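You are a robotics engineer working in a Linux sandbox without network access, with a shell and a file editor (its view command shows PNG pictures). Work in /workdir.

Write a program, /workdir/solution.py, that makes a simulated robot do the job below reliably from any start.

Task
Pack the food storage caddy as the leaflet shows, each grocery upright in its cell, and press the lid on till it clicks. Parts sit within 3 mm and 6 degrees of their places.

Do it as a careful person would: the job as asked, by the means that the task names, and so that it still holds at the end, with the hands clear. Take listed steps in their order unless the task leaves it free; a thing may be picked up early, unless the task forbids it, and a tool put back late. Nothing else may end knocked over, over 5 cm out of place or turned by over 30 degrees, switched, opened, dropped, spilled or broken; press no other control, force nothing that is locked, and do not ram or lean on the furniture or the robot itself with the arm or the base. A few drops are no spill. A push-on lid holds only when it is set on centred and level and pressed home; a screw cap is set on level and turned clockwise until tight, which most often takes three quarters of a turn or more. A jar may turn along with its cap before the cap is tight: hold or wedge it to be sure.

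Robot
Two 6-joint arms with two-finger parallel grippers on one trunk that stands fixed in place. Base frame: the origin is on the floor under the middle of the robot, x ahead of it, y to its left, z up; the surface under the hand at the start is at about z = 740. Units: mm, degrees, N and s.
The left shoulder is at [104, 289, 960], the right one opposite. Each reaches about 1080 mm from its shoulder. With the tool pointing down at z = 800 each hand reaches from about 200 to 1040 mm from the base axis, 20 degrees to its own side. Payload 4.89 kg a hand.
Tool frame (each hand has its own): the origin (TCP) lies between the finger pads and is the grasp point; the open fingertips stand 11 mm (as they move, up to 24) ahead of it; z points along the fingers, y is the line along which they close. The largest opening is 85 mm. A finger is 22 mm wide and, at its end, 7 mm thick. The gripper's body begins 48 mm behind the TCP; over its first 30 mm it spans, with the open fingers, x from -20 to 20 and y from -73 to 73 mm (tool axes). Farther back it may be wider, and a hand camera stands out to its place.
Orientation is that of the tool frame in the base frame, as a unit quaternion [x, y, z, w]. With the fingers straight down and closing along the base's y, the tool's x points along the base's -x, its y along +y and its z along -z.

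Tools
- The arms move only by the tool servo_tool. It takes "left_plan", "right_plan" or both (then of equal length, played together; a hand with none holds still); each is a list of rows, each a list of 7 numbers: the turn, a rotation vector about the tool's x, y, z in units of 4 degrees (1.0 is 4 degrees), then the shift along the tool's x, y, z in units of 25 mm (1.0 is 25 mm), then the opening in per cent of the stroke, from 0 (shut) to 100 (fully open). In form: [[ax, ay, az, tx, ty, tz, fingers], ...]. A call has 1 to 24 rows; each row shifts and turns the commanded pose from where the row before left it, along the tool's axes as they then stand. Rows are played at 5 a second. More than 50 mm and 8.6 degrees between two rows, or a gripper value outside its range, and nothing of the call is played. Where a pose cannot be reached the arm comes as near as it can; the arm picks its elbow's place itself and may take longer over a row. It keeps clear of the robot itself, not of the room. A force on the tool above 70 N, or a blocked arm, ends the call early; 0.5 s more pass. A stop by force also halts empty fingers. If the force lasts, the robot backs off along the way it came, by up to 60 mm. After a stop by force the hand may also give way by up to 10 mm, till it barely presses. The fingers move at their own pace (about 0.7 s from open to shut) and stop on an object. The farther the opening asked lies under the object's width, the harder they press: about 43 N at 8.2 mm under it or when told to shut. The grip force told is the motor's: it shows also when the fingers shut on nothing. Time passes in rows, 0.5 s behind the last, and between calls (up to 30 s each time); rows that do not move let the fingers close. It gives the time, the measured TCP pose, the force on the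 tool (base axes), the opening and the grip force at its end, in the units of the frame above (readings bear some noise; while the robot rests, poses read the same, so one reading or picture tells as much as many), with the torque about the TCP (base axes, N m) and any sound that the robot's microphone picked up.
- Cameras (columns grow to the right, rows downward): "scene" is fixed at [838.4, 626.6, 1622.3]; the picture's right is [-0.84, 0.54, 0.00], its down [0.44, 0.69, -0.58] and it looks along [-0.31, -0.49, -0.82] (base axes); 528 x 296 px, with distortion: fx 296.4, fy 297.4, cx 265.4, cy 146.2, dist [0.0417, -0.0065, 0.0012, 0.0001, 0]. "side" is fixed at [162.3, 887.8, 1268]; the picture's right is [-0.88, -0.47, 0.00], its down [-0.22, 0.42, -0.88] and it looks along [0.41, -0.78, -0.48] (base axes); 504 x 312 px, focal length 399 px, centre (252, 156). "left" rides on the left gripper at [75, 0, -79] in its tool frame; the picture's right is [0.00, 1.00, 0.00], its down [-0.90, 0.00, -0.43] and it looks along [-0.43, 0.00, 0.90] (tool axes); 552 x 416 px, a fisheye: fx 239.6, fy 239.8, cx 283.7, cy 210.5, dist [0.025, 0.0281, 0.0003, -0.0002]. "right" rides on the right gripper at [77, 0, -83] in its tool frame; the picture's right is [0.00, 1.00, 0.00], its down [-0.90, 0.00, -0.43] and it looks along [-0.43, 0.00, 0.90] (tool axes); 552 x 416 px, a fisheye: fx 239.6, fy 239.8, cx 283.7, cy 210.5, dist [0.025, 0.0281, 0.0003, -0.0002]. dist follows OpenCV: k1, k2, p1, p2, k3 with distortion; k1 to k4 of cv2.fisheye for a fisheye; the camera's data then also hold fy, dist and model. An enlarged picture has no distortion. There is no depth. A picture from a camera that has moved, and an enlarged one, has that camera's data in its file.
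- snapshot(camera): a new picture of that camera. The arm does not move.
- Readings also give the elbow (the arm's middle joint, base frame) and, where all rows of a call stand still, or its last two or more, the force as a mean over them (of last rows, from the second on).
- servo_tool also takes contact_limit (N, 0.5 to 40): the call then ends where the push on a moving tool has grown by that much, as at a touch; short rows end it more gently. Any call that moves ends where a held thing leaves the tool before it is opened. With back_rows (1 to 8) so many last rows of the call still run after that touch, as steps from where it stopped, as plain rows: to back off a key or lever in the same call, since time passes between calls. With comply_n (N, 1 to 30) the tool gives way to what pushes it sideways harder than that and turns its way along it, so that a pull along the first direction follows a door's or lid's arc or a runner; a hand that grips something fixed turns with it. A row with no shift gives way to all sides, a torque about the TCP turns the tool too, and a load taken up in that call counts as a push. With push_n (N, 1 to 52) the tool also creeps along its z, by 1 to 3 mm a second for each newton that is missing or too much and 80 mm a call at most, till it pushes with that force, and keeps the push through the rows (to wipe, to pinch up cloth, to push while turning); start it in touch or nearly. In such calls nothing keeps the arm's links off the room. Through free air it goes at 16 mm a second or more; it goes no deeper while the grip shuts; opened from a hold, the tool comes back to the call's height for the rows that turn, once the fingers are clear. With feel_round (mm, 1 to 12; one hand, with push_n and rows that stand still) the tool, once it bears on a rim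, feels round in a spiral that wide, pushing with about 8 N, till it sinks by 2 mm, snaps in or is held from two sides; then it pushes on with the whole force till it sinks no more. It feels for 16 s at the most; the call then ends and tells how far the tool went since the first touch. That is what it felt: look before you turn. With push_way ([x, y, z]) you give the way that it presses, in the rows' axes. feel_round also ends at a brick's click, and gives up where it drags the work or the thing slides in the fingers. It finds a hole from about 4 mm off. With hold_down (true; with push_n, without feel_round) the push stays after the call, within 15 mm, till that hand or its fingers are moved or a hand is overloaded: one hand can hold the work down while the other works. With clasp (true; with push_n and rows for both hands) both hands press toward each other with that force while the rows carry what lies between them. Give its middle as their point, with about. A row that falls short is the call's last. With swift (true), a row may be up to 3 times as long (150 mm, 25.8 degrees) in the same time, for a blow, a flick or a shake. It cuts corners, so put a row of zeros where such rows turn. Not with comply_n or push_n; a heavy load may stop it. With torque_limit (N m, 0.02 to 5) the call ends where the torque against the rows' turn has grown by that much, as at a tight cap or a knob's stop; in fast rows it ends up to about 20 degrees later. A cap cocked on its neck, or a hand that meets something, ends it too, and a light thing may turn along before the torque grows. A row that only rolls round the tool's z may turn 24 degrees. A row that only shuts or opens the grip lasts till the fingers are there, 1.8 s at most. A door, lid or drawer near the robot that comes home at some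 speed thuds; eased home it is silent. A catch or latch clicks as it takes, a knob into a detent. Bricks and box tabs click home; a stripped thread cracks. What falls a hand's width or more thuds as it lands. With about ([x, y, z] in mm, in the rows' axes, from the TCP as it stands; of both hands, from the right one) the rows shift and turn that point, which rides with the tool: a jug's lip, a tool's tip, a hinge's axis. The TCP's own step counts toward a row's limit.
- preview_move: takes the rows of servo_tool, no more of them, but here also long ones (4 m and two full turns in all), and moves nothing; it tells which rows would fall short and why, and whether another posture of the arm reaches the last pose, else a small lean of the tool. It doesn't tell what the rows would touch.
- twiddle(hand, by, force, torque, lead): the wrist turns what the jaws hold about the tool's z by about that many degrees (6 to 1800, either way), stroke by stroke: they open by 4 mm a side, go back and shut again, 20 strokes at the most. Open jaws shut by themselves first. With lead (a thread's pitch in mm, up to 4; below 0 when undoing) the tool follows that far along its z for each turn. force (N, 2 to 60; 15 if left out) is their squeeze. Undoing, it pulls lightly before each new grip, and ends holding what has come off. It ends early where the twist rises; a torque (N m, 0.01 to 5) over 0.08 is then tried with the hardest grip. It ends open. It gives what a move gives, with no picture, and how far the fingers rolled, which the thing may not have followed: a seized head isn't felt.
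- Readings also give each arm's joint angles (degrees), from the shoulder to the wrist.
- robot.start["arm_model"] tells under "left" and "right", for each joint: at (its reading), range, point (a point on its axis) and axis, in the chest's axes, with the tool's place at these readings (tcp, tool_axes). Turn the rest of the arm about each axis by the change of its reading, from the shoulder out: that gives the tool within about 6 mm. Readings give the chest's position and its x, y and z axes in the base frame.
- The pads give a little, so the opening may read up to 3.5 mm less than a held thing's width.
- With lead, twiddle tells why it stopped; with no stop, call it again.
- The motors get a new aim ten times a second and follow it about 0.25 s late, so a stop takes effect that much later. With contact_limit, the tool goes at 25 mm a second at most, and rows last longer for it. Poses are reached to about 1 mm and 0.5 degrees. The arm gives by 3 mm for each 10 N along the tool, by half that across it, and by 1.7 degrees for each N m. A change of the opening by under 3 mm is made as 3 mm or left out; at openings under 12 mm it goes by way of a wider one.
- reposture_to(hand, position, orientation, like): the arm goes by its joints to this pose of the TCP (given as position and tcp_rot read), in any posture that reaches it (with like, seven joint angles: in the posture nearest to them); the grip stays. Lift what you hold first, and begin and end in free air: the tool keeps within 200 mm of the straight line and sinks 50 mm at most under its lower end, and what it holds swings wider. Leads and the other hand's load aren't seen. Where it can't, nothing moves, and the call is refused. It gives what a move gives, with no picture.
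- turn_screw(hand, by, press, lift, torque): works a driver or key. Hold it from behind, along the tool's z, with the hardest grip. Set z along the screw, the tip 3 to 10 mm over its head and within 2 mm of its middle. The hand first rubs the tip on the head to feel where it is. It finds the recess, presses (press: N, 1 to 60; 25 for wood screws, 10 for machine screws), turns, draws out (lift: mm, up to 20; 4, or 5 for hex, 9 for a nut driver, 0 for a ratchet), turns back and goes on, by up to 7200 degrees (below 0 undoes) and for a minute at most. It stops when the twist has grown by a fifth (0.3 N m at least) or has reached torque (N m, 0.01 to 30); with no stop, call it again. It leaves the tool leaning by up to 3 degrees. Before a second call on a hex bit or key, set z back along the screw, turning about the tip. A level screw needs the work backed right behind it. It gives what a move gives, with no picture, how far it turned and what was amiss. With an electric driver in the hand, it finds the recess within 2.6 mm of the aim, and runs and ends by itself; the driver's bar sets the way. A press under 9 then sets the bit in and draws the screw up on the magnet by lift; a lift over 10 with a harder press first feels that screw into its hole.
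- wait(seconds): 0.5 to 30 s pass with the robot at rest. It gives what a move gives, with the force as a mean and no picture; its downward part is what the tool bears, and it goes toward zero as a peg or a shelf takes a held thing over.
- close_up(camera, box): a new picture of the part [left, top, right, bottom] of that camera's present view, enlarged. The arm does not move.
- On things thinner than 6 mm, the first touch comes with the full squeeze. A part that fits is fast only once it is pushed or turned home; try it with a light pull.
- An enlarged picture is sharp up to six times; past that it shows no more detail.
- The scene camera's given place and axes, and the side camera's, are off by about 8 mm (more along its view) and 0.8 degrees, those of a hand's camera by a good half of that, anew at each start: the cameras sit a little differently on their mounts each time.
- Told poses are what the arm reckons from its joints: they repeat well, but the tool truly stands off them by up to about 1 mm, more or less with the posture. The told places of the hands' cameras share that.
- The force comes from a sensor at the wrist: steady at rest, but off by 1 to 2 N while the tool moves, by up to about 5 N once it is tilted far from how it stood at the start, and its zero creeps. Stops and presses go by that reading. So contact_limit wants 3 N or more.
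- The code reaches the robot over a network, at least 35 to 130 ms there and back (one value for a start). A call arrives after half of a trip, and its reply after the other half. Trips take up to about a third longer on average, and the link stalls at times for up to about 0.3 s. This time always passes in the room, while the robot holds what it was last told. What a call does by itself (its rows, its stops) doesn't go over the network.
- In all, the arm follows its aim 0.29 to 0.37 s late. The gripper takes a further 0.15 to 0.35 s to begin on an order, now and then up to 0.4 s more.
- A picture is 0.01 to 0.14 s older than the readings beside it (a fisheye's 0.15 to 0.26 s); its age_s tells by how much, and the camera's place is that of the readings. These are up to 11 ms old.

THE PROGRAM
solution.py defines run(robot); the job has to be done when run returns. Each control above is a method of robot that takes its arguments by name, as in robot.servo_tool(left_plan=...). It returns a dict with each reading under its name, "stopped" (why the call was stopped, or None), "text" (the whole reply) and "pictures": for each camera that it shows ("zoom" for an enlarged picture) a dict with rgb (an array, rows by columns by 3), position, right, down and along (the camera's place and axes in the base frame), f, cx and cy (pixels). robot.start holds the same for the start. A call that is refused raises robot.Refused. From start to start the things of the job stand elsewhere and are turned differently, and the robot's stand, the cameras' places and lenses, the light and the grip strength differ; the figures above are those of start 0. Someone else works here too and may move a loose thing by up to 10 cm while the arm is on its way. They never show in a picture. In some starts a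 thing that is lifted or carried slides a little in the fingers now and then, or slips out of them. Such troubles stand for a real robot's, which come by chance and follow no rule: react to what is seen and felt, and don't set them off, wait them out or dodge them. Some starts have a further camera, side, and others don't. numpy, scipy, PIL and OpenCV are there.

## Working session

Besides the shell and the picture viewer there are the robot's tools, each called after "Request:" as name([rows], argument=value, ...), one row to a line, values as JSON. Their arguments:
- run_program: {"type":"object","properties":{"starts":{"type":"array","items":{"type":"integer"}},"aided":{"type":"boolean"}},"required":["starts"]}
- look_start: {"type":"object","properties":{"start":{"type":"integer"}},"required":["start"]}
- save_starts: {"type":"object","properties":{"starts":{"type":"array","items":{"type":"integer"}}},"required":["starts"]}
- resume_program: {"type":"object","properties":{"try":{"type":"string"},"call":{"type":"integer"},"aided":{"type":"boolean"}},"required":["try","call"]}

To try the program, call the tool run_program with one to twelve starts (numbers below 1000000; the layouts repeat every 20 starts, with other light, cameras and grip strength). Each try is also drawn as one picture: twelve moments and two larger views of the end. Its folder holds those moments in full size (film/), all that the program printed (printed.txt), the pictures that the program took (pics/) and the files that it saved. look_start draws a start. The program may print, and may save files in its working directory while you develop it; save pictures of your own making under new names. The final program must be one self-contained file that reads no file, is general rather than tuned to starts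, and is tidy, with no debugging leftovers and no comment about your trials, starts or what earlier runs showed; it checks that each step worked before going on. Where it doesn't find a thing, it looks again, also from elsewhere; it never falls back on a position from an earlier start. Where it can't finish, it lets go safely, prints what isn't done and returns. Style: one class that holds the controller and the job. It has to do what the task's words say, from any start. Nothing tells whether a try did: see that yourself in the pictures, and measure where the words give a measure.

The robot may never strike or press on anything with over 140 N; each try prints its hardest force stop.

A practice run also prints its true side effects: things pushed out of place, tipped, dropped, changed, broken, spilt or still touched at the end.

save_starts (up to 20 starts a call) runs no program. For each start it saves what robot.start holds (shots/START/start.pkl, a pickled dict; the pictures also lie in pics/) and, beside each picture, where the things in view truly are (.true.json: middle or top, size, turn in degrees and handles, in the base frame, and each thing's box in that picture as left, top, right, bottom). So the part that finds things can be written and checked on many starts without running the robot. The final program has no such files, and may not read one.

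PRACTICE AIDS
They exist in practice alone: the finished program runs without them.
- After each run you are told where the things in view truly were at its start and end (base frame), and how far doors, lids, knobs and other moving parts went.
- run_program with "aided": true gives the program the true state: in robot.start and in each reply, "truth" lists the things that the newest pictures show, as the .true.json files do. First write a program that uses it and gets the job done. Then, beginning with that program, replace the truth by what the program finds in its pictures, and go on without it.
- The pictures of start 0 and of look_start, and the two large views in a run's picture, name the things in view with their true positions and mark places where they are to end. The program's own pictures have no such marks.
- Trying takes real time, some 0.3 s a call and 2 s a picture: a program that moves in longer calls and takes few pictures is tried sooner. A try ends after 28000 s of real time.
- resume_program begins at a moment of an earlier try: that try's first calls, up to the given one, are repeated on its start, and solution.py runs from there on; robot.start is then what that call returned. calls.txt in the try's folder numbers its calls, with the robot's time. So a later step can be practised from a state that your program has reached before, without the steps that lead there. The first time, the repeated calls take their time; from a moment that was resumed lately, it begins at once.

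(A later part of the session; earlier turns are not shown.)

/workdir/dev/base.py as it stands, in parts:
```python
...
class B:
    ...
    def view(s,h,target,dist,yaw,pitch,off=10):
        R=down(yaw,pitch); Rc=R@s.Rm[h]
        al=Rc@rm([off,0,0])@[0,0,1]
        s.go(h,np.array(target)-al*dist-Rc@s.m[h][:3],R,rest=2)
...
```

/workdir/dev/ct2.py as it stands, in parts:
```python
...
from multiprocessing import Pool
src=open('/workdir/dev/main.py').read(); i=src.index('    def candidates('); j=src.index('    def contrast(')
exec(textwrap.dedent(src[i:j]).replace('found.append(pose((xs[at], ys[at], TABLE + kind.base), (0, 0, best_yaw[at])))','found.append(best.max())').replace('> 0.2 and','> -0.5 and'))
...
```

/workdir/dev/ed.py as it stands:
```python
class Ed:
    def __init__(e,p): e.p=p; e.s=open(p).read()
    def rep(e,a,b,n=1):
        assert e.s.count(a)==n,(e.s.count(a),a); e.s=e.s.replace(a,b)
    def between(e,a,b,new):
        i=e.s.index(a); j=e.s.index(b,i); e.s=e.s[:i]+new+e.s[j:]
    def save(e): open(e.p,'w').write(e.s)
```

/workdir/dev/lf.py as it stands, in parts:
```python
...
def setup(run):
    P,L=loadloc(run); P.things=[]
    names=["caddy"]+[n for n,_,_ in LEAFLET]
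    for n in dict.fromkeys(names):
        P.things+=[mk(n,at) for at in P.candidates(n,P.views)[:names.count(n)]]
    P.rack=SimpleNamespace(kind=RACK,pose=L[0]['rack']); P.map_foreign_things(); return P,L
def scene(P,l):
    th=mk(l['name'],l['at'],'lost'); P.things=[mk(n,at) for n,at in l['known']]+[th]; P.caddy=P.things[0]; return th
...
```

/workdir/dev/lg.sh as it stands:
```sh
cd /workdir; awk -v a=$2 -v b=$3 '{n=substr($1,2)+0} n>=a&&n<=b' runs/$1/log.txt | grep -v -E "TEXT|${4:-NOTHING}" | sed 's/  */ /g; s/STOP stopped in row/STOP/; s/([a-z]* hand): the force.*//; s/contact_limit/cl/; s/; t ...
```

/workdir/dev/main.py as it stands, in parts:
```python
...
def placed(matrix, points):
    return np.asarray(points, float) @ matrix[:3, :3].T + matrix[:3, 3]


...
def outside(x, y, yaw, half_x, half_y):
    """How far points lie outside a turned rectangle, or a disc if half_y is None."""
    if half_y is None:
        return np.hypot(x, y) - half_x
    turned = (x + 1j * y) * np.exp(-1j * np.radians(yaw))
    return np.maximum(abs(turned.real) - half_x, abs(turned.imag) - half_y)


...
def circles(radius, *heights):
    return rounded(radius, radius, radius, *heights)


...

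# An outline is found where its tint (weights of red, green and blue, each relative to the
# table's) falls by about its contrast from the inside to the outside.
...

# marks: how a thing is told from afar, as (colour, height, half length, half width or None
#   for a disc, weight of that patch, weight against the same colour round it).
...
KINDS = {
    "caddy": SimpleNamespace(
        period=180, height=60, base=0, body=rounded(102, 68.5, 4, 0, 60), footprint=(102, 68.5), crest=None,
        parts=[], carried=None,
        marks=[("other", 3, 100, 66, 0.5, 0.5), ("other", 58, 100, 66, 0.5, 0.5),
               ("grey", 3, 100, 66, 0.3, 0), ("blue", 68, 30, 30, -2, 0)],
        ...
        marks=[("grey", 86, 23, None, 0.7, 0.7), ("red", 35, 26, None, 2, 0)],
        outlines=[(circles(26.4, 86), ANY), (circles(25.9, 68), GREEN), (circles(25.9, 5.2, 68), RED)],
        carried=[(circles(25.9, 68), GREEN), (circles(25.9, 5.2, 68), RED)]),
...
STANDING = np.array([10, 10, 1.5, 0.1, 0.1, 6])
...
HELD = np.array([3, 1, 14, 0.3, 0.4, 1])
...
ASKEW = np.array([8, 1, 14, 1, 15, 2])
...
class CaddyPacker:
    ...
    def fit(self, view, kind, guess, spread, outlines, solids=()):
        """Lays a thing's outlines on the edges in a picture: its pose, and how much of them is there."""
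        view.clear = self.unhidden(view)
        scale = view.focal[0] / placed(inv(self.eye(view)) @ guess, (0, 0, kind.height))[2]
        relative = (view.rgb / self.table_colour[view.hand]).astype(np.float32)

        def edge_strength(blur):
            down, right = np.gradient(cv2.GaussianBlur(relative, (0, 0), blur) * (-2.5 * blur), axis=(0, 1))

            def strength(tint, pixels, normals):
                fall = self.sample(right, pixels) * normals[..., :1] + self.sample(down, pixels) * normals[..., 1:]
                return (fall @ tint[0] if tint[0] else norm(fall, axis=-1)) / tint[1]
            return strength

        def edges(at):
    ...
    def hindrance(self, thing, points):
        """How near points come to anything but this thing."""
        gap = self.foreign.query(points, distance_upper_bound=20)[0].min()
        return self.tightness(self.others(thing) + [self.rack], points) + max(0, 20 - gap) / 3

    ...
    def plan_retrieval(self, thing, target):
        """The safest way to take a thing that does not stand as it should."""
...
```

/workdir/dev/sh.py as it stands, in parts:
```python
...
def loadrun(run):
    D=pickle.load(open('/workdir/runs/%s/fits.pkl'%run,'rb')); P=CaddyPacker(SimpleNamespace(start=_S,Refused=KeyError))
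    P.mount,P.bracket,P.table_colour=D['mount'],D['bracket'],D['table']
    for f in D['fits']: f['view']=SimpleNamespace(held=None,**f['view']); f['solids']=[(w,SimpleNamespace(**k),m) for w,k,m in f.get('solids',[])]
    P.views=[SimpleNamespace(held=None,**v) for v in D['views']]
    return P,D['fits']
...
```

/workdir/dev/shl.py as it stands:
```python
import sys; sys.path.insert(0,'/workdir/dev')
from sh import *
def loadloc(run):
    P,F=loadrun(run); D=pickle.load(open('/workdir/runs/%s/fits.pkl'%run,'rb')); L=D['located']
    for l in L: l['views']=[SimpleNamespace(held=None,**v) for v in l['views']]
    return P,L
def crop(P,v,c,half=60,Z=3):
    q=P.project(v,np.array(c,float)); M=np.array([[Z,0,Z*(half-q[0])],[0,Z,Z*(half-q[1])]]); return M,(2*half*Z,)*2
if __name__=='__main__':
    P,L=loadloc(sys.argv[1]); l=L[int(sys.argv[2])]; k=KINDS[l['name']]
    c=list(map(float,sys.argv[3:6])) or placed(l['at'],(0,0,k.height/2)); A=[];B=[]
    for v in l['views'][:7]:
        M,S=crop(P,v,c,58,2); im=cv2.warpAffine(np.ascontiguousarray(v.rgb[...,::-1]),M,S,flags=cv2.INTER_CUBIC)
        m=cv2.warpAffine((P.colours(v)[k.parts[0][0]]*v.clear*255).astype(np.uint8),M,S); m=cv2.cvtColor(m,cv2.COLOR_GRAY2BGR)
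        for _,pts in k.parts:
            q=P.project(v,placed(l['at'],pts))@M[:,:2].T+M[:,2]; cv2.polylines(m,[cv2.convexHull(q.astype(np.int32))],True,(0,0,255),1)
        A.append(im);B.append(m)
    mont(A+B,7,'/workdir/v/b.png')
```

View /workdir/runs/022_start45/film.png

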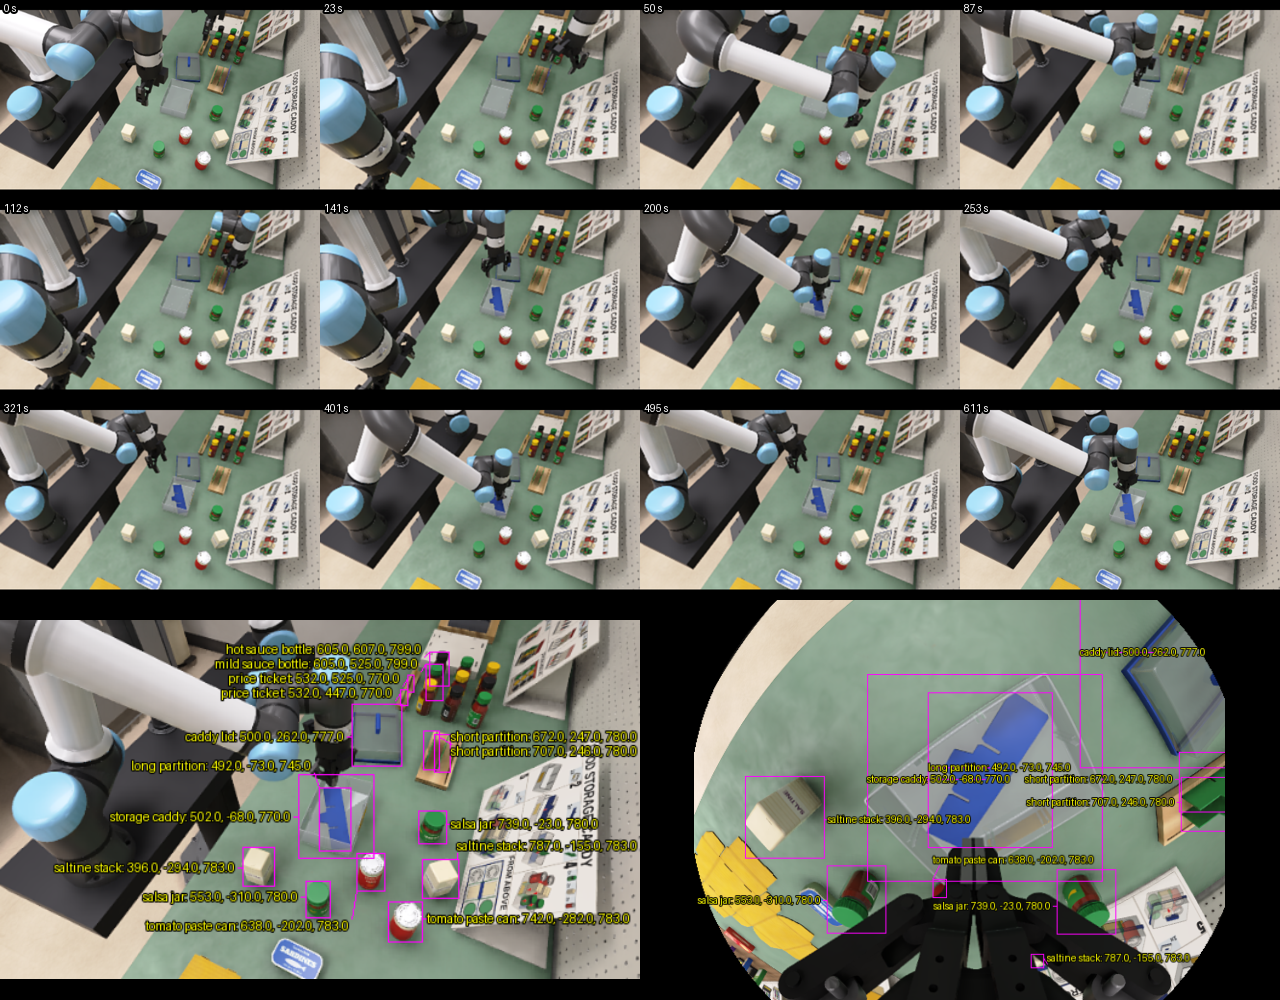

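```bash
cd /workdir && cat > /tmp/a.py <<'EOF'
import sys; sys.path.insert(0,'/workdir/dev')
from lf import *
P,L=setup('022_start45'); P.hand='left'
for i in (1,3):
    th=scene(P,L[i]); p=P.plan_retrieval(th,P.caddy.pose)
    print(i,'hindrance',P.hindrance(th,p.swept),'lifted 10',P.hindrance(th,p.swept+(0,0,10)),'lowest',p.swept[:,2].min())
EOF
python /tmp/a.py; sh dev/lg.sh 022_start40 296 358 | cut -c1-150
```

```text
1 hindrance 5.644398366457189 lifted 10 3.336904594886185 lowest 745.6731990228345
3 hindrance 5.844928477791776 lifted 10 2.1932779517663628 lowest 745.5379448937638
[296] mv r [545.8 56.9 924.2] yaw -44.6 e [-1.7 0.3 -1. ] [-0.1 -0. -0.2] F [-0.8, 0.4, -0.8] w 49.0 32.9 t 431.8 
[297] mv r [545.8 56.9 848.2] yaw -44.6 {'cl': 5} e [-1.3 0.5 -0.5] [ 0.1 0.1 -0.2] F [0.0, 0.1, -1.7] w 49.0 33.7 t 435.9 
[298] mv r [545.8 56.9 848.2] yaw -44.6 e [-1.4 0.6 -0.7] [-0.1 -0. -0.2] F [-0.1, -0.1, -2.1] w 49.0 33.3 t 436.9 
[299] mv r [544.9 57.3 847.7] yaw -44.8 e [-1.3 0.7 -0.5] [0. 0. 0.1] F [-0.5, -0.5, -1.9] w 49.0 32.6 t 438.0 
[300] mv r [544.5 57.3 847.6] yaw -44.6 e [-1.4 0.3 -0.9] [0. 0.1 0.3] F [-0.1, -0.3, -1.7] w 49.0 33.2 t 439.1 
[301] mv r [544.6 57.5 847.4] yaw -44.4 e [-1.6 0.1 -0.2] [0.1 0.1 0. ] F [-0.4, -0.3, -1.8] w 49.0 33.7 t 440.2 
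[302] mv r [545.8 56.9 831.2] yaw -44.6 {'cl': 5} e [-1.3 0.3 -0.8] [ 0.1 0.1 -0.2] F [-0.7, 0.2, -1.3] w 49.0 33.0 t 441.9 
[303] mv r [545.8 56.9 822.2] yaw -44.6 {'cl': 4} e [-1.6 0.6 -5.1] [ 0.1 0.1 -0.2] F [-0.5, -0.5, -1.9] w 49.0 33.5 t 444.0 STOP 8 
[303] short -0.8721070820661225
[304] mv r [547.4 56.2 827.3] yaw -44.4 {'opening': 59} e [0. 0. 0.] [-0. -0. 0.] F [-0.8, -0.8, 0.6] w 58.8 0.1 t 445.9 
[305] mv r [547.4 56.2 870.3] yaw -44.4 e [ 0. -0.1 0. ] [-0.1 -0.1 -0. ] F [-0.6, 0.3, -0.5] w 58.8 0.2 t 447.2 
[306] mv r [545.8 56.9 870.8] yaw -44.6 {'opening': 85.3} e [ 0.3 -0.4 0.6] [-0.1 0.1 0.3] F [-0.1, 0.4, -0.4] w 84.7 0.0 t 448.9 
[307] FIT 83 caddy sup 0.91 d [-0.1 0.3 -0. ] [-0. -0. 0.] at [512.2 123.9 739.5] 
[307] FIT 84 caddy sup 0.91 d [-0.1 0.3 -0. ] [-0. -0. 0.] at [512.2 123.9 739.5] 
[308] FIT 85 jar sup 1.00 d [0.4 0.5 0.2] [ 0. -0. -0.] at [546.8 57.1 743.8] 
[308] RESULT jar [0.43 0.46 0.24] [ 0.06 -0.01 -0.02]
[309] mv r [545.8 56.9 910. ] yaw -44.6 e [ 0.5 -0.8 0.1] [-0.1 0.1 0.3] F [-0.1, 0.1, -0.1] w 85.3 0.0 t 451.0 
[309] REVIEW
[310] mv r [546.1 57. 870.7] yaw -44.6 {'opening': 85.3} e [ 0.6 -0.1 0. ] [-0.1 0.1 0.3] F [-1.0, 0.0, 0.3] w 84.7 0.0 t 452.7 
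[311] FIT 86 caddy sup 0.93 d [ 0.2 -0.2 0.1] [-0. -0. -0.] at [512.1 123.7 739.6] 
[311] FIT 87 caddy sup 0.94 d [ 0.2 -0.2 0.1] [-0. -0. -0.] at [512.1 123.7 739.6] 
[312] FIT 88 jar sup 0.99 d [0.3 0.5 0.4] [ 0. -0. 0.] at [546.6 57. 744. ] 
[312] RESULT jar [0.31 0.5 0.38] [ 0.07 -0.01 0. ]
[313] mv r [546.1 57. 910. ] yaw -44.6 e [-0.2 -0.2 -0.1] [-0.1 0.1 0.3] F [-0.4, -0.2, 0.2] w 85.3 0.2 t 455.0 
[314] mv r [478.2 55.5 910. ] yaw 45.4 e [0.2 0.6 0.3] [-0.2 -0.2 -0. ] F [-0.3, -0.2, 1.1] w 84.7 0.0 t 458.1 
[315] mv r [478.2 55.5 870. ] yaw 45.4 {'opening': 85.3} e [0. 0.4 0.2] [-0.3 -0.3 0.1] F [0.0, -0.1, 0.7] w 84.7 0.0 t 459.8 
[316] FIT 89 caddy sup 0.96 d [-0.5 -0.3 0.2] [-0. -0. 0.2] at [511.8 124.2 739.8] 
[316] FIT 90 caddy sup 0.96 d [-0.5 -0.3 0.2] [-0. -0. 0.2] at [511.8 124.2 739.8] 
[317] FIT 91 jar sup 0.99 d [ 0. 0.2 -0.1] [ 0. 0.1 -0. ] at [479.1 56.7 743.8] 
[317] RESULT jar [ 0.02 0.24 -0.09] [ 0.03 0.16 -0. ]
[318] mv r [478.2 55.5 910. ] yaw 45.4 e [0.5 0.6 0.1] [-0.3 -0.3 0.1] F [-0.9, 0.4, -0.5] w 85.3 0.0 t 461.9 
[319] mv r [544.8 191.6 910. ] yaw 45.6 e [-0.4 -0. 0. ] [-0.2 -0.1 0.3] F [-1.0, 0.1, 0.1] w 85.3 0.0 t 463.4 
[320] mv r [544.8 191.6 873.7] yaw 45.6 {'opening': 85.3} e [-0.3 -0.1 0.4] [-0.1 -0.2 0.3] F [-0.6, 0.6, 0.3] w 84.7 0.0 t 465.0 
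[321] FIT 92 caddy sup 0.93 d [ 0.2 0.1 -0.1] [-0. -0. -0.2] at [511.9 124. 739.7] 
[321] FIT 93 caddy sup 0.93 d [ 0.2 0.1 -0.1] [-0. -0. -0.2] at [511.9 123.9 739.7] 
[322] FIT 94 can sup 0.52 d [-2.3 -0.1 -2.9] [-0.1 -0.1 -0.1] at [546.5 192.8 740.8] 
[323] mv r [544.8 191.6 910. ] yaw 45.6 e [-0.6 -0.4 -0.3] [-0.1 -0.2 0.3] F [-0.8, 0.3, -0.1] w 85.3 0.0 t 467.3 
[324] mv r [559.1 205.4 923.6] yaw 45.4 {'opening': 85.3} e [ 0.4 -0.4 0.2] [-0.2 -0.2 0.1] F [-0.6, -0.3, -0.1] w 84.7 0.1 t 469.0 
[325] FIT 95 caddy sup 0.87 d [ 0.3 0. -0.2] [-0. -0. 0.] at [511.9 123.6 739.5] 
[325] FIT 96 caddy sup 0.87 d [ 0.3 0. -0.2] [-0. -0. 0.] at [511.9 123.6 739.5] 
[326] FIT 97 can sup 0.63 d [5.1 1.5 1.5] [ 0.5 2.1 -0.2] at [542.5 186.2 745. ] 
[326] RESULT can [5.07 1.52 1.52] [ 0.45 2.09 -0.22]
[326] SETBACK the can does not sit in its place
[326] RETRIEVE can cost 4.9 left tilt 16 roll -37 grip [-5. 0. 92.] [ 0.26 -0. -0.97] gape 72 skew 0 tight 2.9
[327] mv r [ 450. -560. 1100.] yaw -0.0 {'opening': 85.3} e [3.4 0.4 2.1] [-0.6 -0.1 0.1] F [0.0, 0.6, 0.4] w 85.3 0.0 t 476.8 
[328] mv r [ 450. -560. 1100.] yaw -0.0 {'opening': 85.3} e [-0.2 -0.7 0. ] [0.3 0. 0.1] F [-1.3, 0.6, 0.4] w 84.7 0.1 t 477.7 
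[329] mv l [521. 199.5 910. ] yaw -44.8 e [-0.9 1. -1. ] [-0.1 0.2 0.2] F [0.3, 0.5, -1.4] w 72.1 0.1 t 480.4 
[330] mv l [521. 199.5 904.1] yaw -44.8 {'cl': 8} e [-0.7 1.3 -0.8] [-0. 0.2 0.1] F [0.3, -0.8, -1.1] w 72.1 0.1 t 481.7 
[331] mv l [534.6 189.1 842.4] yaw -44.8 {'cl': 5} e [-1.5 1.2 -0.3] [-0. 0.2 0.3] F [-0.1, -0.5, -0.7] w 72.1 0.0 t 485.8 
[332] mv l [535.9 188.1 836.6] yaw -44.8 {'cl': 4} e [-1. 1.2 -0.4] [-0. 0.2 0.3] F [0.3, -0.7, -1.0] w 72.1 0.0 t 487.4 
[333] mv l [535.9 188.1 836.6] yaw -44.8 {'opening': 43} e [-1. 1.4 -0.9] [-0.2 0.1 0.1] F [0.5, -0.2, 0.0] w 52.0 28.3 t 489.6 
[334] mv l [532.1 191. 854. ] yaw -44.8 e [-1.6 1.9 0.1] [-0.2 -0. 0.2] F [2.1, -0.7, -3.9] w 52.0 28.5 t 490.8 
[335] mv l [532.1 191. 979. ] yaw -44.8 e [-1. 0.5 -0.1] [-0. 0.2 0.1] F [0.0, -0.4, -3.1] w 52.0 27.9 t 492.9 
[336] mv l [541.3 187.1 956.8] yaw 45.4 e [-1. -1.6 0.3] [-0.1 -0.2 0.3] F [0.0, 0.2, -3.2] w 52.0 28.1 t 496.4 
[337] FIT 98 can HELD sup 0.63 d [-1. -1.2 -2.9] [-0.1 -0.1 -0. ] at [547. 189.2 862.1] 
[337] FIT 99 can HELD sup 0.95 d [-1.1 -2.3 -1.1] [-1.5 -1.2 -0.2] at [547.7 188.3 863.9] 
[338] FIT 100 caddy sup 0.76 d [-1.6 -0.7 0.7] [-0. 0. 0.5] at [511.3 125.2 740.2] 
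[338] FIT 101 caddy sup 0.76 d [-1.6 -0.7 0.7] [-0. 0. 0.5] at [511.3 125.2 740.2] 
[339] mv l [542.2 191.1 932.9] yaw 46.1 e [-0.7 -1. 0.1] [-0.1 0.2 0. ] F [0.0, -0.7, -1.4] w 52.0 27.9 t 499.0 
[340] FIT 102 can HELD sup 0.95 d [-0.1 -0.2 0.2] [-0.2 -0. -0. ] at [544.5 192.1 840.3] 
[341] FIT 103 caddy sup 0.91 d [-0.2 0. -0.2] [-0. 0. 0.] at [511.3 125.4 740.1] 
[341] FIT 104 caddy sup 0.91 d [-0.2 0. -0.2] [-0. 0. 0.] at [511.3 125.4 740.1] 
[342] mv l [542.3 191.4 932.7] yaw 46.1 e [-0.6 -1. -0.4] [0.1 0.2 0. ] F [0.1, -1.0, -1.5] w 52.0 28.0 t 500.8 
[343] mv l [542.3 191.4 856.7] yaw 46.1 {'cl': 5} e [-0.3 -0.9 -0.5] [0.1 0.2 0. ] F [0.4, 0.1, -1.9] w 52.0 27.8 t 504.9 
[344] mv l [542.3 191.4 856.7] yaw 46.1 e [-0.3 -0.9 -0.7] [0.1 0.2 0. ] F [0.4, 0.1, -2.5] w 52.0 27.5 t 506.0 
[345] mv l [541.8 191.8 856.2] yaw 46.2 e [-0.6 -0.8 -0.7] [0.2 0.4 0. ] F [0.8, 0.2, -2.6] w 52.0 28.0 t 507.1 
[346] mv l [541.6 191.7 856. ] yaw 46.2 e [-0.4 -0.8 -0.8] [0.2 0. 0.1] F [0.5, 0.3, -2.0] w 52.0 27.7 t 508.1 
[347] mv l [541.6 191.8 855.9] yaw 46.2 e [-0.3 -0.8 -1. ] [ 0.2 -0.2 0.1] F [0.3, 0.1, -1.9] w 52.0 27.6 t 509.2 
[348] mv l [542.3 191.4 839.7] yaw 46.1 {'cl': 5} e [-0.1 -1.4 -1.5] [0.1 0.2 0. ] F [0.1, 0.1, -2.6] w 52.0 27.4 t 510.9 
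[349] mv l [542.3 191.4 830.7] yaw 46.1 {'cl': 4} e [-2. -1. -7.6] [0.1 0.2 0. ] F [-0.3, -0.7, -2.2] w 52.0 28.8 t 512.6 STOP 6 
[349] short 1.8631666320039812
[350] mv l [543.3 190.6 838.6] yaw 46.1 {'opening': 62} e [-0.1 0.1 -0.1] [0. 0. 0.] F [0.0, -0.8, -0.4] w 62.6 0.1 t 514.5 
[351] mv l [543.3 190.6 887.6] yaw 46.1 e [ 0.2 0.2 -0.3] [0. 0. 0.] F [0.6, -0.1, -1.8] w 62.6 0.1 t 516.0 
[352] mv l [542.4 191.3 885.8] yaw 46.1 {'opening': 85.3} e [0.4 0. 0.2] [ 0. -0.2 0. ] F [0.8, 0.0, -1.4] w 85.3 0.1 t 517.7 
[353] FIT 105 caddy sup 0.92 d [-0.2 -0.1 0.2] [0. 0. 0.1] at [511.2 125.6 740.3] 
[353] FIT 106 caddy sup 0.91 d [-0.3 -0.1 0.2] [0. 0. 0.1] at [511.2 125.7 740.3] 
[354] FIT 107 can sup 0.51 d [-0.9 -0.2 -2.1] [-0.9 -0.1 -0.1] at [543.9 194. 742.3] 
[355] mv l [548.5 195.9 939.4] yaw 46.2 {'opening': 85.3} e [-0.2 -0.6 0.3] [ 0. -0.2 0.1] F [0.3, -0.3, -1.2] w 85.3 0.1 t 520.5 
[356] FIT 108 caddy sup 0.75 d [ 0.2 0.3 -0.1] [ 0. 0. -0.1] at [511.4 125.4 740.2] 
[356] FIT 109 caddy sup 0.75 d [ 0.2 0.3 -0.1] [ 0. 0. -0.1] at [511.4 125.4 740.2] 
[357] FIT 110 can sup 0.50 d [-2.3 1.2 -4.1] [ 0.4 -0.3 0.1] at [546.3 193.8 740.1] 
[357] RESULT can [0. 0. 0.] [-0. -0. 0.]
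[357] SETBACK the can is not seen in its place
[357] SEARCH can [543.87 192.93 744.22]
[358] mv l [ 495.8 197.4 1064. ] yaw -0.0 {'opening': 85.3} e [ 0.4 -0.4 0.2] [-0. -0.1 -0.2] F [-0.6, 0.0, -1.3] w 85.3 0.1 t 523.8 
```

```bash
cd /workdir && grep -h RESULT runs/022_start*/log.txt | sed 's/\[/ /g; s/\]/ /g; s/partition//; s/stack//' | awk '{d=sqrt($4*$4+$5*$5); printf "%s %.1f\n",$3,d}' | sort -k1,1 -k2,2n | awk '{a[$1]=a[$1]" "$2} END{for(k in a) print k":"a[k]}'; for s in 39 42 49; do echo == $s; grep -E 'RESULT|short|HELD|SETBACK' runs/022_start$s/log.txt | grep -B3 SETBACK | sed 's/  */ /g' | cut -c1-130; done
```

```text
jar: 0.2 0.2 0.2 0.3 0.4 0.4 0.4 0.5 0.5 0.5 0.6 0.6 0.6 0.6 0.6 0.6 0.6 0.7 0.9 1.0 1.0 1.0 1.0 1.0 1.0 1.0 1.0 1.0 1.0 1.0 1.0 1.0 1.1 1.1 1.1 1.2 1.2 1.2 1.2 1.2 1.3 1.3 1.4 1.4 1.5 1.7 1.9 1.9 3.8
can: 0.0 0.0 0.1 0.2 0.2 0.2 0.3 0.3 0.3 0.3 0.5 0.5 0.6 0.7 0.7 0.7 0.7 0.7 0.7 0.8 0.8 0.8 0.9 1.0 1.0 1.1 1.1 1.1 1.2 1.2 1.2 1.3 1.3 1.3 1.3 1.4 1.4 1.5 1.5 1.5 1.5 1.5 1.6 1.6 1.7 1.7 1.7 1.8 2.2 2.3 2.5 2.6 5.3
saltine: 0.1 0.1 0.1 0.1 0.1 0.2 0.2 0.2 0.2 0.2 0.2 0.2 0.3 0.3 0.3 0.3 0.4 0.4 0.4 0.4 0.4 0.4 0.5 0.5 0.5 0.5 0.5 0.6 0.6 0.6 0.7 0.7 0.7 0.8 0.9 0.9 1.0 1.1 1.1 1.4 1.5 1.8 2.0 2.1
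short: 0.3 0.3 0.3 0.3 0.3 0.3 0.3 0.4 0.4 0.4 0.4 0.4 0.4 0.4 0.4 0.5 0.5 0.5 0.6 0.6 0.6 0.7
long: 0.0 0.1 0.2 0.3 0.4 0.4 0.4 0.4 0.5 1.0 1.0
== 39
[241] FIT 61 can HELD sup 1.00 d [-0. -0. 0.2] [-0. -0.1 0. ] at [679.7 165.7 840.5] 
[250] short 1.3949832467361603
[255] RESULT can [-2.3 0.22 -2.35] [-0.14 -0.18 0.06]
[255] SETBACK the can does not sit in its place
--
[270] FIT 67 can HELD sup 0.99 d [0.1 0. 0. ] [-0. -0.1 0. ] at [679. 167. 840.6] 
[279] short 1.286529075788394
[284] RESULT can [-2.14 -1.37 -0.75] [-0.37 0.16 -0.12]
[284] SETBACK the can does not sit in its place
== 42
[306] FIT 83 jar HELD sup 1.00 d [ 0.1 0. -0. ] [-0. -0. 0.] at [514.6 -80.8 839.1] 
[315] short -0.6817340838582595
[320] RESULT jar [3.69 0.79 3.44] [-0.04 0.47 0.02]
[320] SETBACK the jar does not sit in its place
== 49
[245] FIT 63 can HELD sup 1.00 d [-0. -0.1 -0.3] [-0.1 0.2 -0. ] at [628.7 53.4 839.8] 
[254] short 1.7428712326034201
[259] RESULT can [-1.84 -1.22 -1.87] [ 0.29 -0.48 -0.06]
[259] SETBACK the can does not sit in its place
```

```bash
cd /workdir && cat dev/sh.py; grep -E 'FIT.*(can|jar)' runs/022_start39/log.txt | grep -v HELD | sed 's/  */ /g' | cut -c1-100 | sed -n 3,12p;  grep -E 'FIT.*(can)' runs/022_start40/log.txt | grep -v HELD | sed 's/  */ /g' | cut -c1-100; grep -E 'FIT.*(jar)' runs/022_start42/log.txt | grep -v HELD | sed 's/  */ /g' | cut -c1-100;  grep -E 'FIT.*(can)' runs/022_start49/log.txt | grep -v HELD | sed 's/  */ /g' | cut -c1-100
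```

```text
import sys; sys.path.insert(0,'/workdir/dev')
from main import *
import pickle
from mont import mont
np.set_printoptions(suppress=True,precision=2,linewidth=200)
_S=pickle.load(open('/workdir/shots/0/start.pkl','rb'))
def loadrun(run):
    D=pickle.load(open('/workdir/runs/%s/fits.pkl'%run,'rb')); P=CaddyPacker(SimpleNamespace(start=_S,Refused=KeyError))
    P.mount,P.bracket,P.table_colour=D['mount'],D['bracket'],D['table']
    for f in D['fits']: f['view']=SimpleNamespace(held=None,**f['view']); f['solids']=[(w,SimpleNamespace(**k),m) for w,k,m in f.get('solids',[])]
    P.views=[SimpleNamespace(held=None,**v) for v in D['views']]
    return P,D['fits']
def draw(P,v,kind,at,txt='',outl=None,solids=(),zoom=1):
    im=np.ascontiguousarray(v.rgb[...,::-1]); cl=v.clear=P.unhidden(v); im[cl<.5]=(im[cl<.5]*.8+[0,0,25]).astype(np.uint8)
    im=cv2.resize(im,None,fx=zoom,fy=zoom,interpolation=cv2.INTER_CUBIC)
    for t,px,n,s in P.edge_points(v,outl or kind.outlines,at,[(at,kind,-1.2),*solids]):
        for q in px[::2]: cv2.circle(im,tuple(int(x) for x in ((q+.5)*zoom-.5)*16),14,(0,255,255),-1,cv2.LINE_AA,4)
    cv2.putText(im,txt,(4,16),0,0.55,(255,0,255),2); return im
if __name__=='__main__':
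    ims=[]
    for a in sys.argv[1:]:
        if 'start' in a: P,F=loadrun(a); continue
        f=F[int(a)]; ims.append(draw(P,f['view'],KINDS.get(f['name']),f['at'],'%s %s %.2f'%(a,f['name'],f['sup']),f.get('outlines'),f['solids']))
    mont(ims,min(3,len(ims)) if len(ims)!=4 else 2,'/workdir/v/a.png')
[223] FIT 56 can sup 0.92 d [ 0.5 -0.5 0.2] [-0. -0. 0.3] at [612.6 164.4 745.3] 
[229] FIT 57 can sup 0.95 d [-1. 0.3 0.5] [0. 0. 0.9] at [490. -41.7 740.5] 
[231] FIT 58 can sup 0.96 d [-0.2 -0.2 -0.1] [0. 0. 0.2] at [489.7 -41.9 740.4] 
[255] FIT 64 can sup 0.60 d [-2.3 0.2 -2.3] [-0.2 -0.1 0.1] at [680.3 167.4 741.9] 
[284] FIT 71 can sup 0.67 d [-2.1 -1.4 -0.7] [-0.4 0.2 -0.1] at [679.1 168.3 744. ] 
[314] FIT 77 can sup 0.64 d [-1. -0.6 -0.7] [-0.4 0.2 0.1] at [678.9 166.9 743.8] 
[317] FIT 78 jar sup 0.91 d [-1.4 0.7 0.5] [ 0. -0. -0.1] at [ 648.6 -176.3 740.5] 
[319] FIT 79 jar sup 0.84 d [-0.6 -0.2 0.2] [ 0. -0. -0.2] at [ 648. -176.4 740.7] 
[343] FIT 87 jar sup 0.88 d [-0.1 0.4 0. ] [-0.1 0.1 -0.1] at [612.7 31.1 744.8] 
[346] FIT 88 jar sup 0.98 d [-3.5 -0.3 0.6] [ 0. -0. -0.2] at [ 511.5 -171.3 740.6] 
[194] FIT 44 can sup 0.95 d [-2.9 0.4 0. ] [-0. 0. -0.6] at [ 374.1 -101.6 740. ] 
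[196] FIT 45 can sup 0.95 d [ 0. -0.1 0.4] [-0. 0. -0.6] at [ 374.1 -101.7 740.4] 
[220] FIT 54 can sup 0.94 d [0.7 0.8 0.1] [0. 0.1 0.1] at [479.6 191.4 744.1] 
[223] FIT 55 can sup 0.94 d [1.6 0. 0.7] [-0. 0. 0.2] at [708.6 162. 740.7] 
[225] FIT 56 can sup 0.93 d [-0.2 0.2 0.2] [-0. 0. 0.1] at [708.3 162.2 740.9] 
[249] FIT 63 can sup 0.62 d [-1. 0.5 -2.3] [ 0.1 -0.3 0.1] at [546.2 192.6 742. ] 
[322] FIT 94 can sup 0.52 d [-2.3 -0.1 -2.9] [-0.1 -0.1 -0.1] at [546.5 192.8 740.8] 
[326] FIT 97 can sup 0.63 d [5.1 1.5 1.5] [ 0.5 2.1 -0.2] at [542.5 186.2 745. ] 
[354] FIT 107 can sup 0.51 d [-0.9 -0.2 -2.1] [-0.9 -0.1 -0.1] at [543.9 194. 742.3] 
[357] FIT 110 can sup 0.50 d [-2.3 1.2 -4.1] [ 0.4 -0.3 0.1] at [546.3 193.8 740.1] 
[431] FIT 113 can sup 0.94 d [-0.5 0.3 0.6] [-0. 0. 0.1] at [719.8 -58.1 740.6] 
[433] FIT 114 can sup 0.95 d [-0.2 0.5 0.3] [-0. 0. -0.2] at [719.6 -57.6 740.9] 
[457] FIT 123 can sup 0.58 d [ 1. -0.6 -2.9] [ 0.3 -0.2 -0.3] at [542.6 192.6 741.5] 
[472] FIT 132 can sup 0.55 d [ 1.2 -0.9 -2.4] [ 0. -0.1 -0.1] at [542.1 192.7 741.8] 
[476] FIT 135 can sup 0.46 d [ 3.7 4.4 -1. ] [-0.9 1.8 0.3] at [544.2 187.1 743.1] 
[529] FIT 144 can sup 0.49 d [1.3 5.1 0.9] [-1.2 0.9 0.1] at [546.5 188.6 745.1] 
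[533] FIT 147 can sup 0.79 d [-2.6 0.5 -4.5] [-0. -0.2 0.1] at [545.5 194.3 739.4] 
[561] FIT 156 can sup 0.60 d [-1.2 1.2 -0.3] [ 0. -0.2 0.1] at [545.3 193.1 744.1] 
[576] FIT 165 can sup 0.64 d [-1.3 1.1 -0.4] [-0. -0.1 0.1] at [545.6 193.1 743.9] 
[581] FIT 168 can sup 0.95 d [0.7 0.8 0.3] [-0. 0.1 0.2] at [478.1 191.3 744.8] 
[265] FIT 67 jar sup 0.93 d [2.8 0.5 0.2] [-0. -0. 0.] at [ 742.8 -221.5 740.2] 
[267] FIT 68 jar sup 0.92 d [-0.1 0.2 0. ] [ 0. -0. -0.] at [ 742.8 -221.3 740.2] 
[291] FIT 77 jar sup 0.95 d [0.8 0.9 0.1] [-0.1 0.1 -0. ] at [503.6 -15. 744.2] 
[294] FIT 78 jar sup 0.99 d [-2.5 -1.2 0.3] [ 0. -0. -0.] at [ 443.5 -322.2 740.3] 
[296] FIT 79 jar sup 0.97 d [ 0.2 0.3 -0.1] [-0. -0. 0.] at [ 443.7 -321.9 740.2] 
[320] FIT 88 jar sup 0.58 d [3.7 0.8 3.4] [-0. 0.5 0. ] at [512.6 -83.6 747.3] 
[350] FIT 96 jar sup 0.98 d [0.9 0.6 0.3] [0. 0.1 0. ] at [514.1 -81.1 744.5] 
[354] FIT 98 jar sup 0.97 d [0.9 0.6 0.1] [ 0. 0.1 -0. ] at [514.3 -81.2 744.2] 
[359] FIT 101 jar sup 0.97 d [0.4 0.9 0. ] [-0.1 0.1 -0.1] at [503.6 -15. 744.3] 
[204] FIT 48 can sup 0.95 d [-3.2 0.9 0.2] [-0. 0. 2.9] at [430.8 9.9 740.2] 
[206] FIT 49 can sup 0.95 d [-0. -0.3 0.3] [-0. 0. 0.6] at [430.8 9.6 740.5] 
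[230] FIT 58 can sup 0.92 d [-0.4 -1.7 0.5] [-0.1 0.1 -0.2] at [562.2 61.9 744.5] 
[233] FIT 59 can sup 0.95 d [1.4 1.8 0.4] [0. 0. 0.4] at [771.4 25.8 740.4] 
[235] FIT 60 can sup 0.94 d [-0.2 0. 0.3] [0. 0. 1.2] at [771.2 25.8 740.7] 
[259] FIT 67 can sup 0.66 d [-1.8 -1.2 -1.9] [ 0.3 -0.5 -0.1] at [630.6 54.2 742.5] 
[289] FIT 74 can sup 0.74 d [-0.8 0.2 -2. ] [-0. -0.3 0.1] at [630.4 52.3 742.2] 
[363] FIT 105 can sup 0.61 d [-1.5 0. -2.2] [ 0.1 -0.4 0.1] at [630.8 53.7 742.1] 
[368] FIT 108 can sup 0.93 d [-0.3 -1.7 0.3] [-0.1 0. 0.4] at [562.3 61.7 744.7] 
```

```bash
cd /workdir && python dev/sh.py 022_start40 54 63 94 97 022_start39 64 022_start42 88
```

```text
(no output)
```

View /workdir/v/a.png

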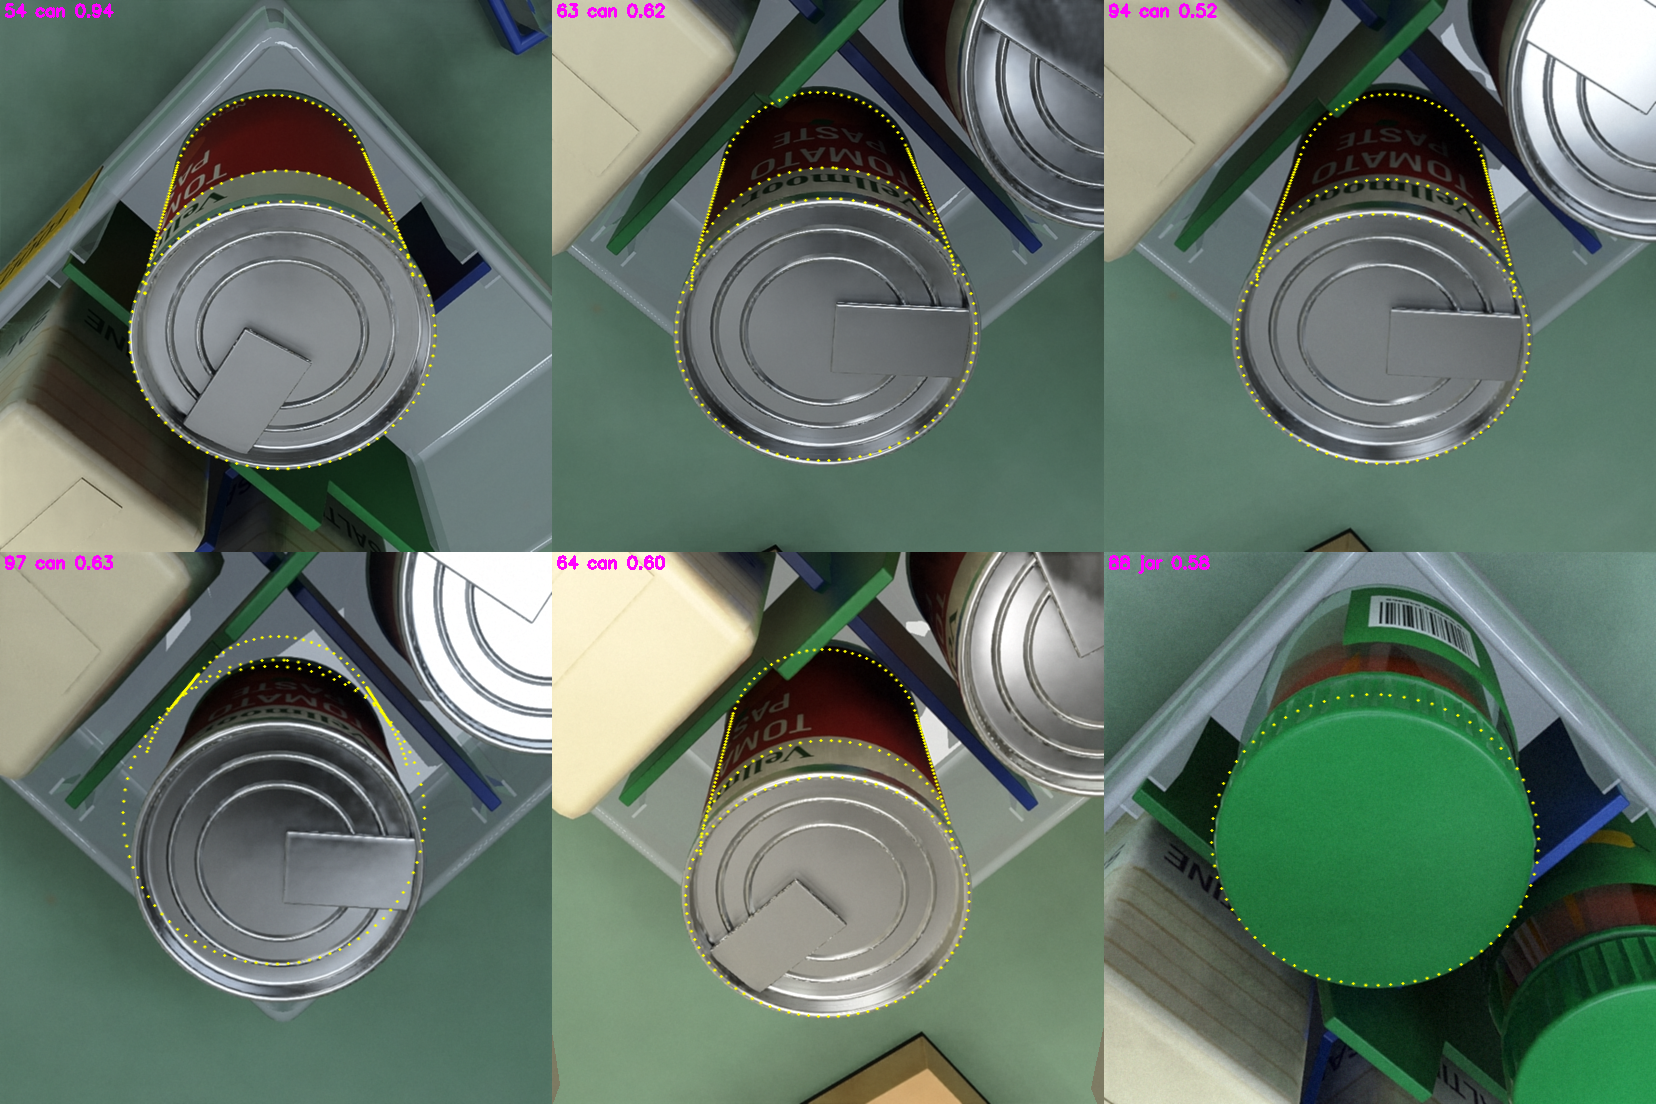

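```bash
cd /workdir && cp dev/main.py dev/main_v7.py && cat > dev/ft.py <<'EOF'
import sys; sys.path.insert(0,'/workdir/dev')
from sh import *
import glob,os
from multiprocessing import Pool
import main
def spreads_for(f):
    if np.allclose(f['spread'],[6,6,4,1,1,4]): return 'seated',[getattr(main,n) for n in SP]
    if f['held']: return ('held',[HELD,ASKEW]) if np.allclose(f['spread'],HELD) else (None,0)
    if np.allclose(f['spread'],STANDING): return 'standing',[STANDING]
    return None,0
def one(run):
    try: P,F=loadrun(run)
    except Exception: return []
    out=[]
    for i,f in enumerate(F):
        if f['name'] not in NAMES: continue
        mode,sp=spreads_for(f); k=KINDS[f['name']]
        if not mode or (mode!='seated' and f['name']!='can'): continue
        best,needed=None,0
        for s in sp:
            at,sup=P.fit(f['view'],k,f['guess'],s,k.carried if f['held'] else k.outlines,f['solids'])
            if sup>needed: best,bs,needed=at,sup,sup+0.04
            if needed>1 or (f['held'] and sup>0.65): break
        if best is None: best,bs=at,sup
        mid=placed(best,(0,0,k.height/2)); t=f['truth']; e=np.array(t['centre'])-mid if t else np.full(3,np.nan)
        g=np.array(t['centre'])-placed(f['guess'],(0,0,k.height/2)) if t else e
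        out.append((run,i,f['name'],mode,bs,e,g,t.get('tilt',0) if t else 0,(inv(f['guess'])@best)[:3,3]))
    return out
NAMES=sys.argv[2].split(','); SP=sys.argv[3:] or ['SEATED']
if __name__=='__main__':
    runs=[os.path.basename(r) for r in sorted(glob.glob('/workdir/runs/01[7-9]_*')+glob.glob('/workdir/runs/02*'))]
    R=sum(Pool(2).map(one,runs,1),[]); pickle.dump(R,open('/tmp/%s.pkl'%sys.argv[1],'wb'))
    for n in NAMES:
      for m in ('standing','held','seated'):
        r=[x for x in R if x[2]==n and x[3]==m]
        ok=[x for x in r if not norm(x[6])>(14 if m=='held' else 10) and x[7]<4]; bad=[x for x in r if not any(x is y for y in ok)]
        if not ok: continue
        er=np.array([norm(x[5][:2]) for x in ok]); er=er[~np.isnan(er)]
        print(n,m,len(ok),'sup',np.percentile([x[4] for x in ok],[0,3,10,50]),'xy err',np.percentile(er,[50,90,97,100]),'| absent sup',np.sort([x[4] for x in bad])[-4:])
        if m=='seated': print('    unaided offsets',np.sort([norm(x[8][:2]) for x in ok if np.isnan(x[5][0])])[-8:],'dz',np.percentile([x[8][2] for x in ok],[0,10,50,90,100]))
EOF
time python dev/ft.py f0 'can,jar,saltine stack'
```

```text
can standing 166 sup [0.17 0.93 0.94 0.95] xy err [0.62 1.4  2.22 2.55] | absent sup [0.   0.95]
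can held 158 sup [0.49 0.92 0.96 0.99] xy err [0.9  1.55 1.94 2.37] | absent sup [1.]
can seated 131 sup [0.39 0.51 0.56 0.77] xy err [0.84 1.7  2.2  6.3 ] | absent sup []
    unaided offsets [2.26 2.32 2.54 2.56 2.61 5.24 5.3  5.75] dz [-5.77 -2.52 -0.39  0.39  1.52]
jar seated 122 sup [0.54 0.61 0.82 0.99] xy err [0.75 1.92 3.05 3.97] | absent sup []
    unaided offsets [1.34 1.36 1.38 1.52 1.68 1.86 1.92 3.77] dz [-0.43  0.    0.28  1.14  3.45]
saltine stack seated 112 sup [0.86 0.9  0.95 0.99] xy err [0.56 1.16 1.44 2.54] | absent sup [0.96]
    unaided offsets [0.95 1.06 1.12 1.44 1.48 1.83 1.97 2.08] dz [-0.53 -0.08  0.2   0.46  0.65]
real	1m15.767s
user	2m18.071s
sys	0m10.678s
```

```bash
cd /workdir && python - <<'EOF'
import sys; sys.path.insert(0,'/workdir/dev')
from ed import Ed
e=Ed('/workdir/dev/main.py')
e.between("# An outline is found where","# marks: how",'''# An outline is found where its tint falls by about its contrast from the inside to the outside.
# The tint weighs red, green and blue, each relative to the table's, and a redness that holds in shadow.
GREEN = ((-1, 1, 0, 0), 0.2)
BLUE = ((0, -1, 1, 0), 0.2)
RED = ((0, 0, 0, 1), 0.3)
NOT_RED = ((0, 0, 0, -1), 0.3)
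CREAM = ((1, 0, 0, 0), 0.3)
FROSTED = ((0.5, -0.7, 0.5, 0), 0.06)
ANY = (None, 0.25)

''')
e.rep("(circles(25.9, 68), GREEN)","(circles(25.9, 68), NOT_RED)",2)
e.rep('''        relative = (view.rgb / self.table_colour[view.hand]).astype(np.float32)
''','''        relative = (view.rgb / self.table_colour[view.hand]).astype(np.float32)
        relative = np.dstack([relative, np.log((relative[..., 0] + 0.1) / (relative[..., 1] + 0.1))])
''')
e.rep("norm(fall, axis=-1)) / tint[1]","norm(fall[..., :3], axis=-1)) / tint[1]")
e.save()
EOF
python dev/ft.py f1 'can'; python dev/ft.py f2 'can,jar,saltine stack' STEADY SEATED
```

```text
can standing 166 sup [0.17 0.91 0.92 0.93] xy err [0.6  1.48 2.2  2.51] | absent sup [0.   0.94]
can held 158 sup [0.46 0.91 0.95 0.99] xy err [0.86 1.44 1.91 2.24] | absent sup [0.65]
can seated 131 sup [0.65 0.77 0.81 0.88] xy err [0.82 1.37 1.69 1.89] | absent sup []
    unaided offsets [1.74 1.74 1.75 1.78 1.82 1.85 2.   2.08] dz [-2.73 -1.99 -0.29  0.44  1.08]
can standing 166 sup [0.17 0.91 0.92 0.93] xy err [0.6  1.48 2.2  2.51] | absent sup [0.   0.94]
can held 158 sup [0.46 0.91 0.95 0.99] xy err [0.86 1.44 1.91 2.24] | absent sup [0.65]
can seated 131 sup [0.65 0.76 0.8  0.88] xy err [0.77 1.34 1.63 1.95] | absent sup []
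    unaided offsets [1.68 1.75 1.76 1.77 1.8  1.81 1.83 1.87] dz [-1.61 -0.78 -0.23  0.32  0.82]
jar seated 122 sup [0.85 0.87 0.9  0.99] xy err [0.76 1.27 1.64 1.89] | absent sup []
    unaided offsets [1.25 1.29 1.31 1.41 1.45 1.75 1.94 1.98] dz [-0.33 -0.02  0.18  0.45  0.61]
saltine stack seated 112 sup [0.84 0.9  0.95 0.99] xy err [0.52 1.12 1.43 2.53] | absent sup [0.96]
    unaided offsets [1.05 1.07 1.15 1.56 1.68 2.02 2.06 2.16] dz [-0.53 -0.03  0.18  0.39  0.54]
```

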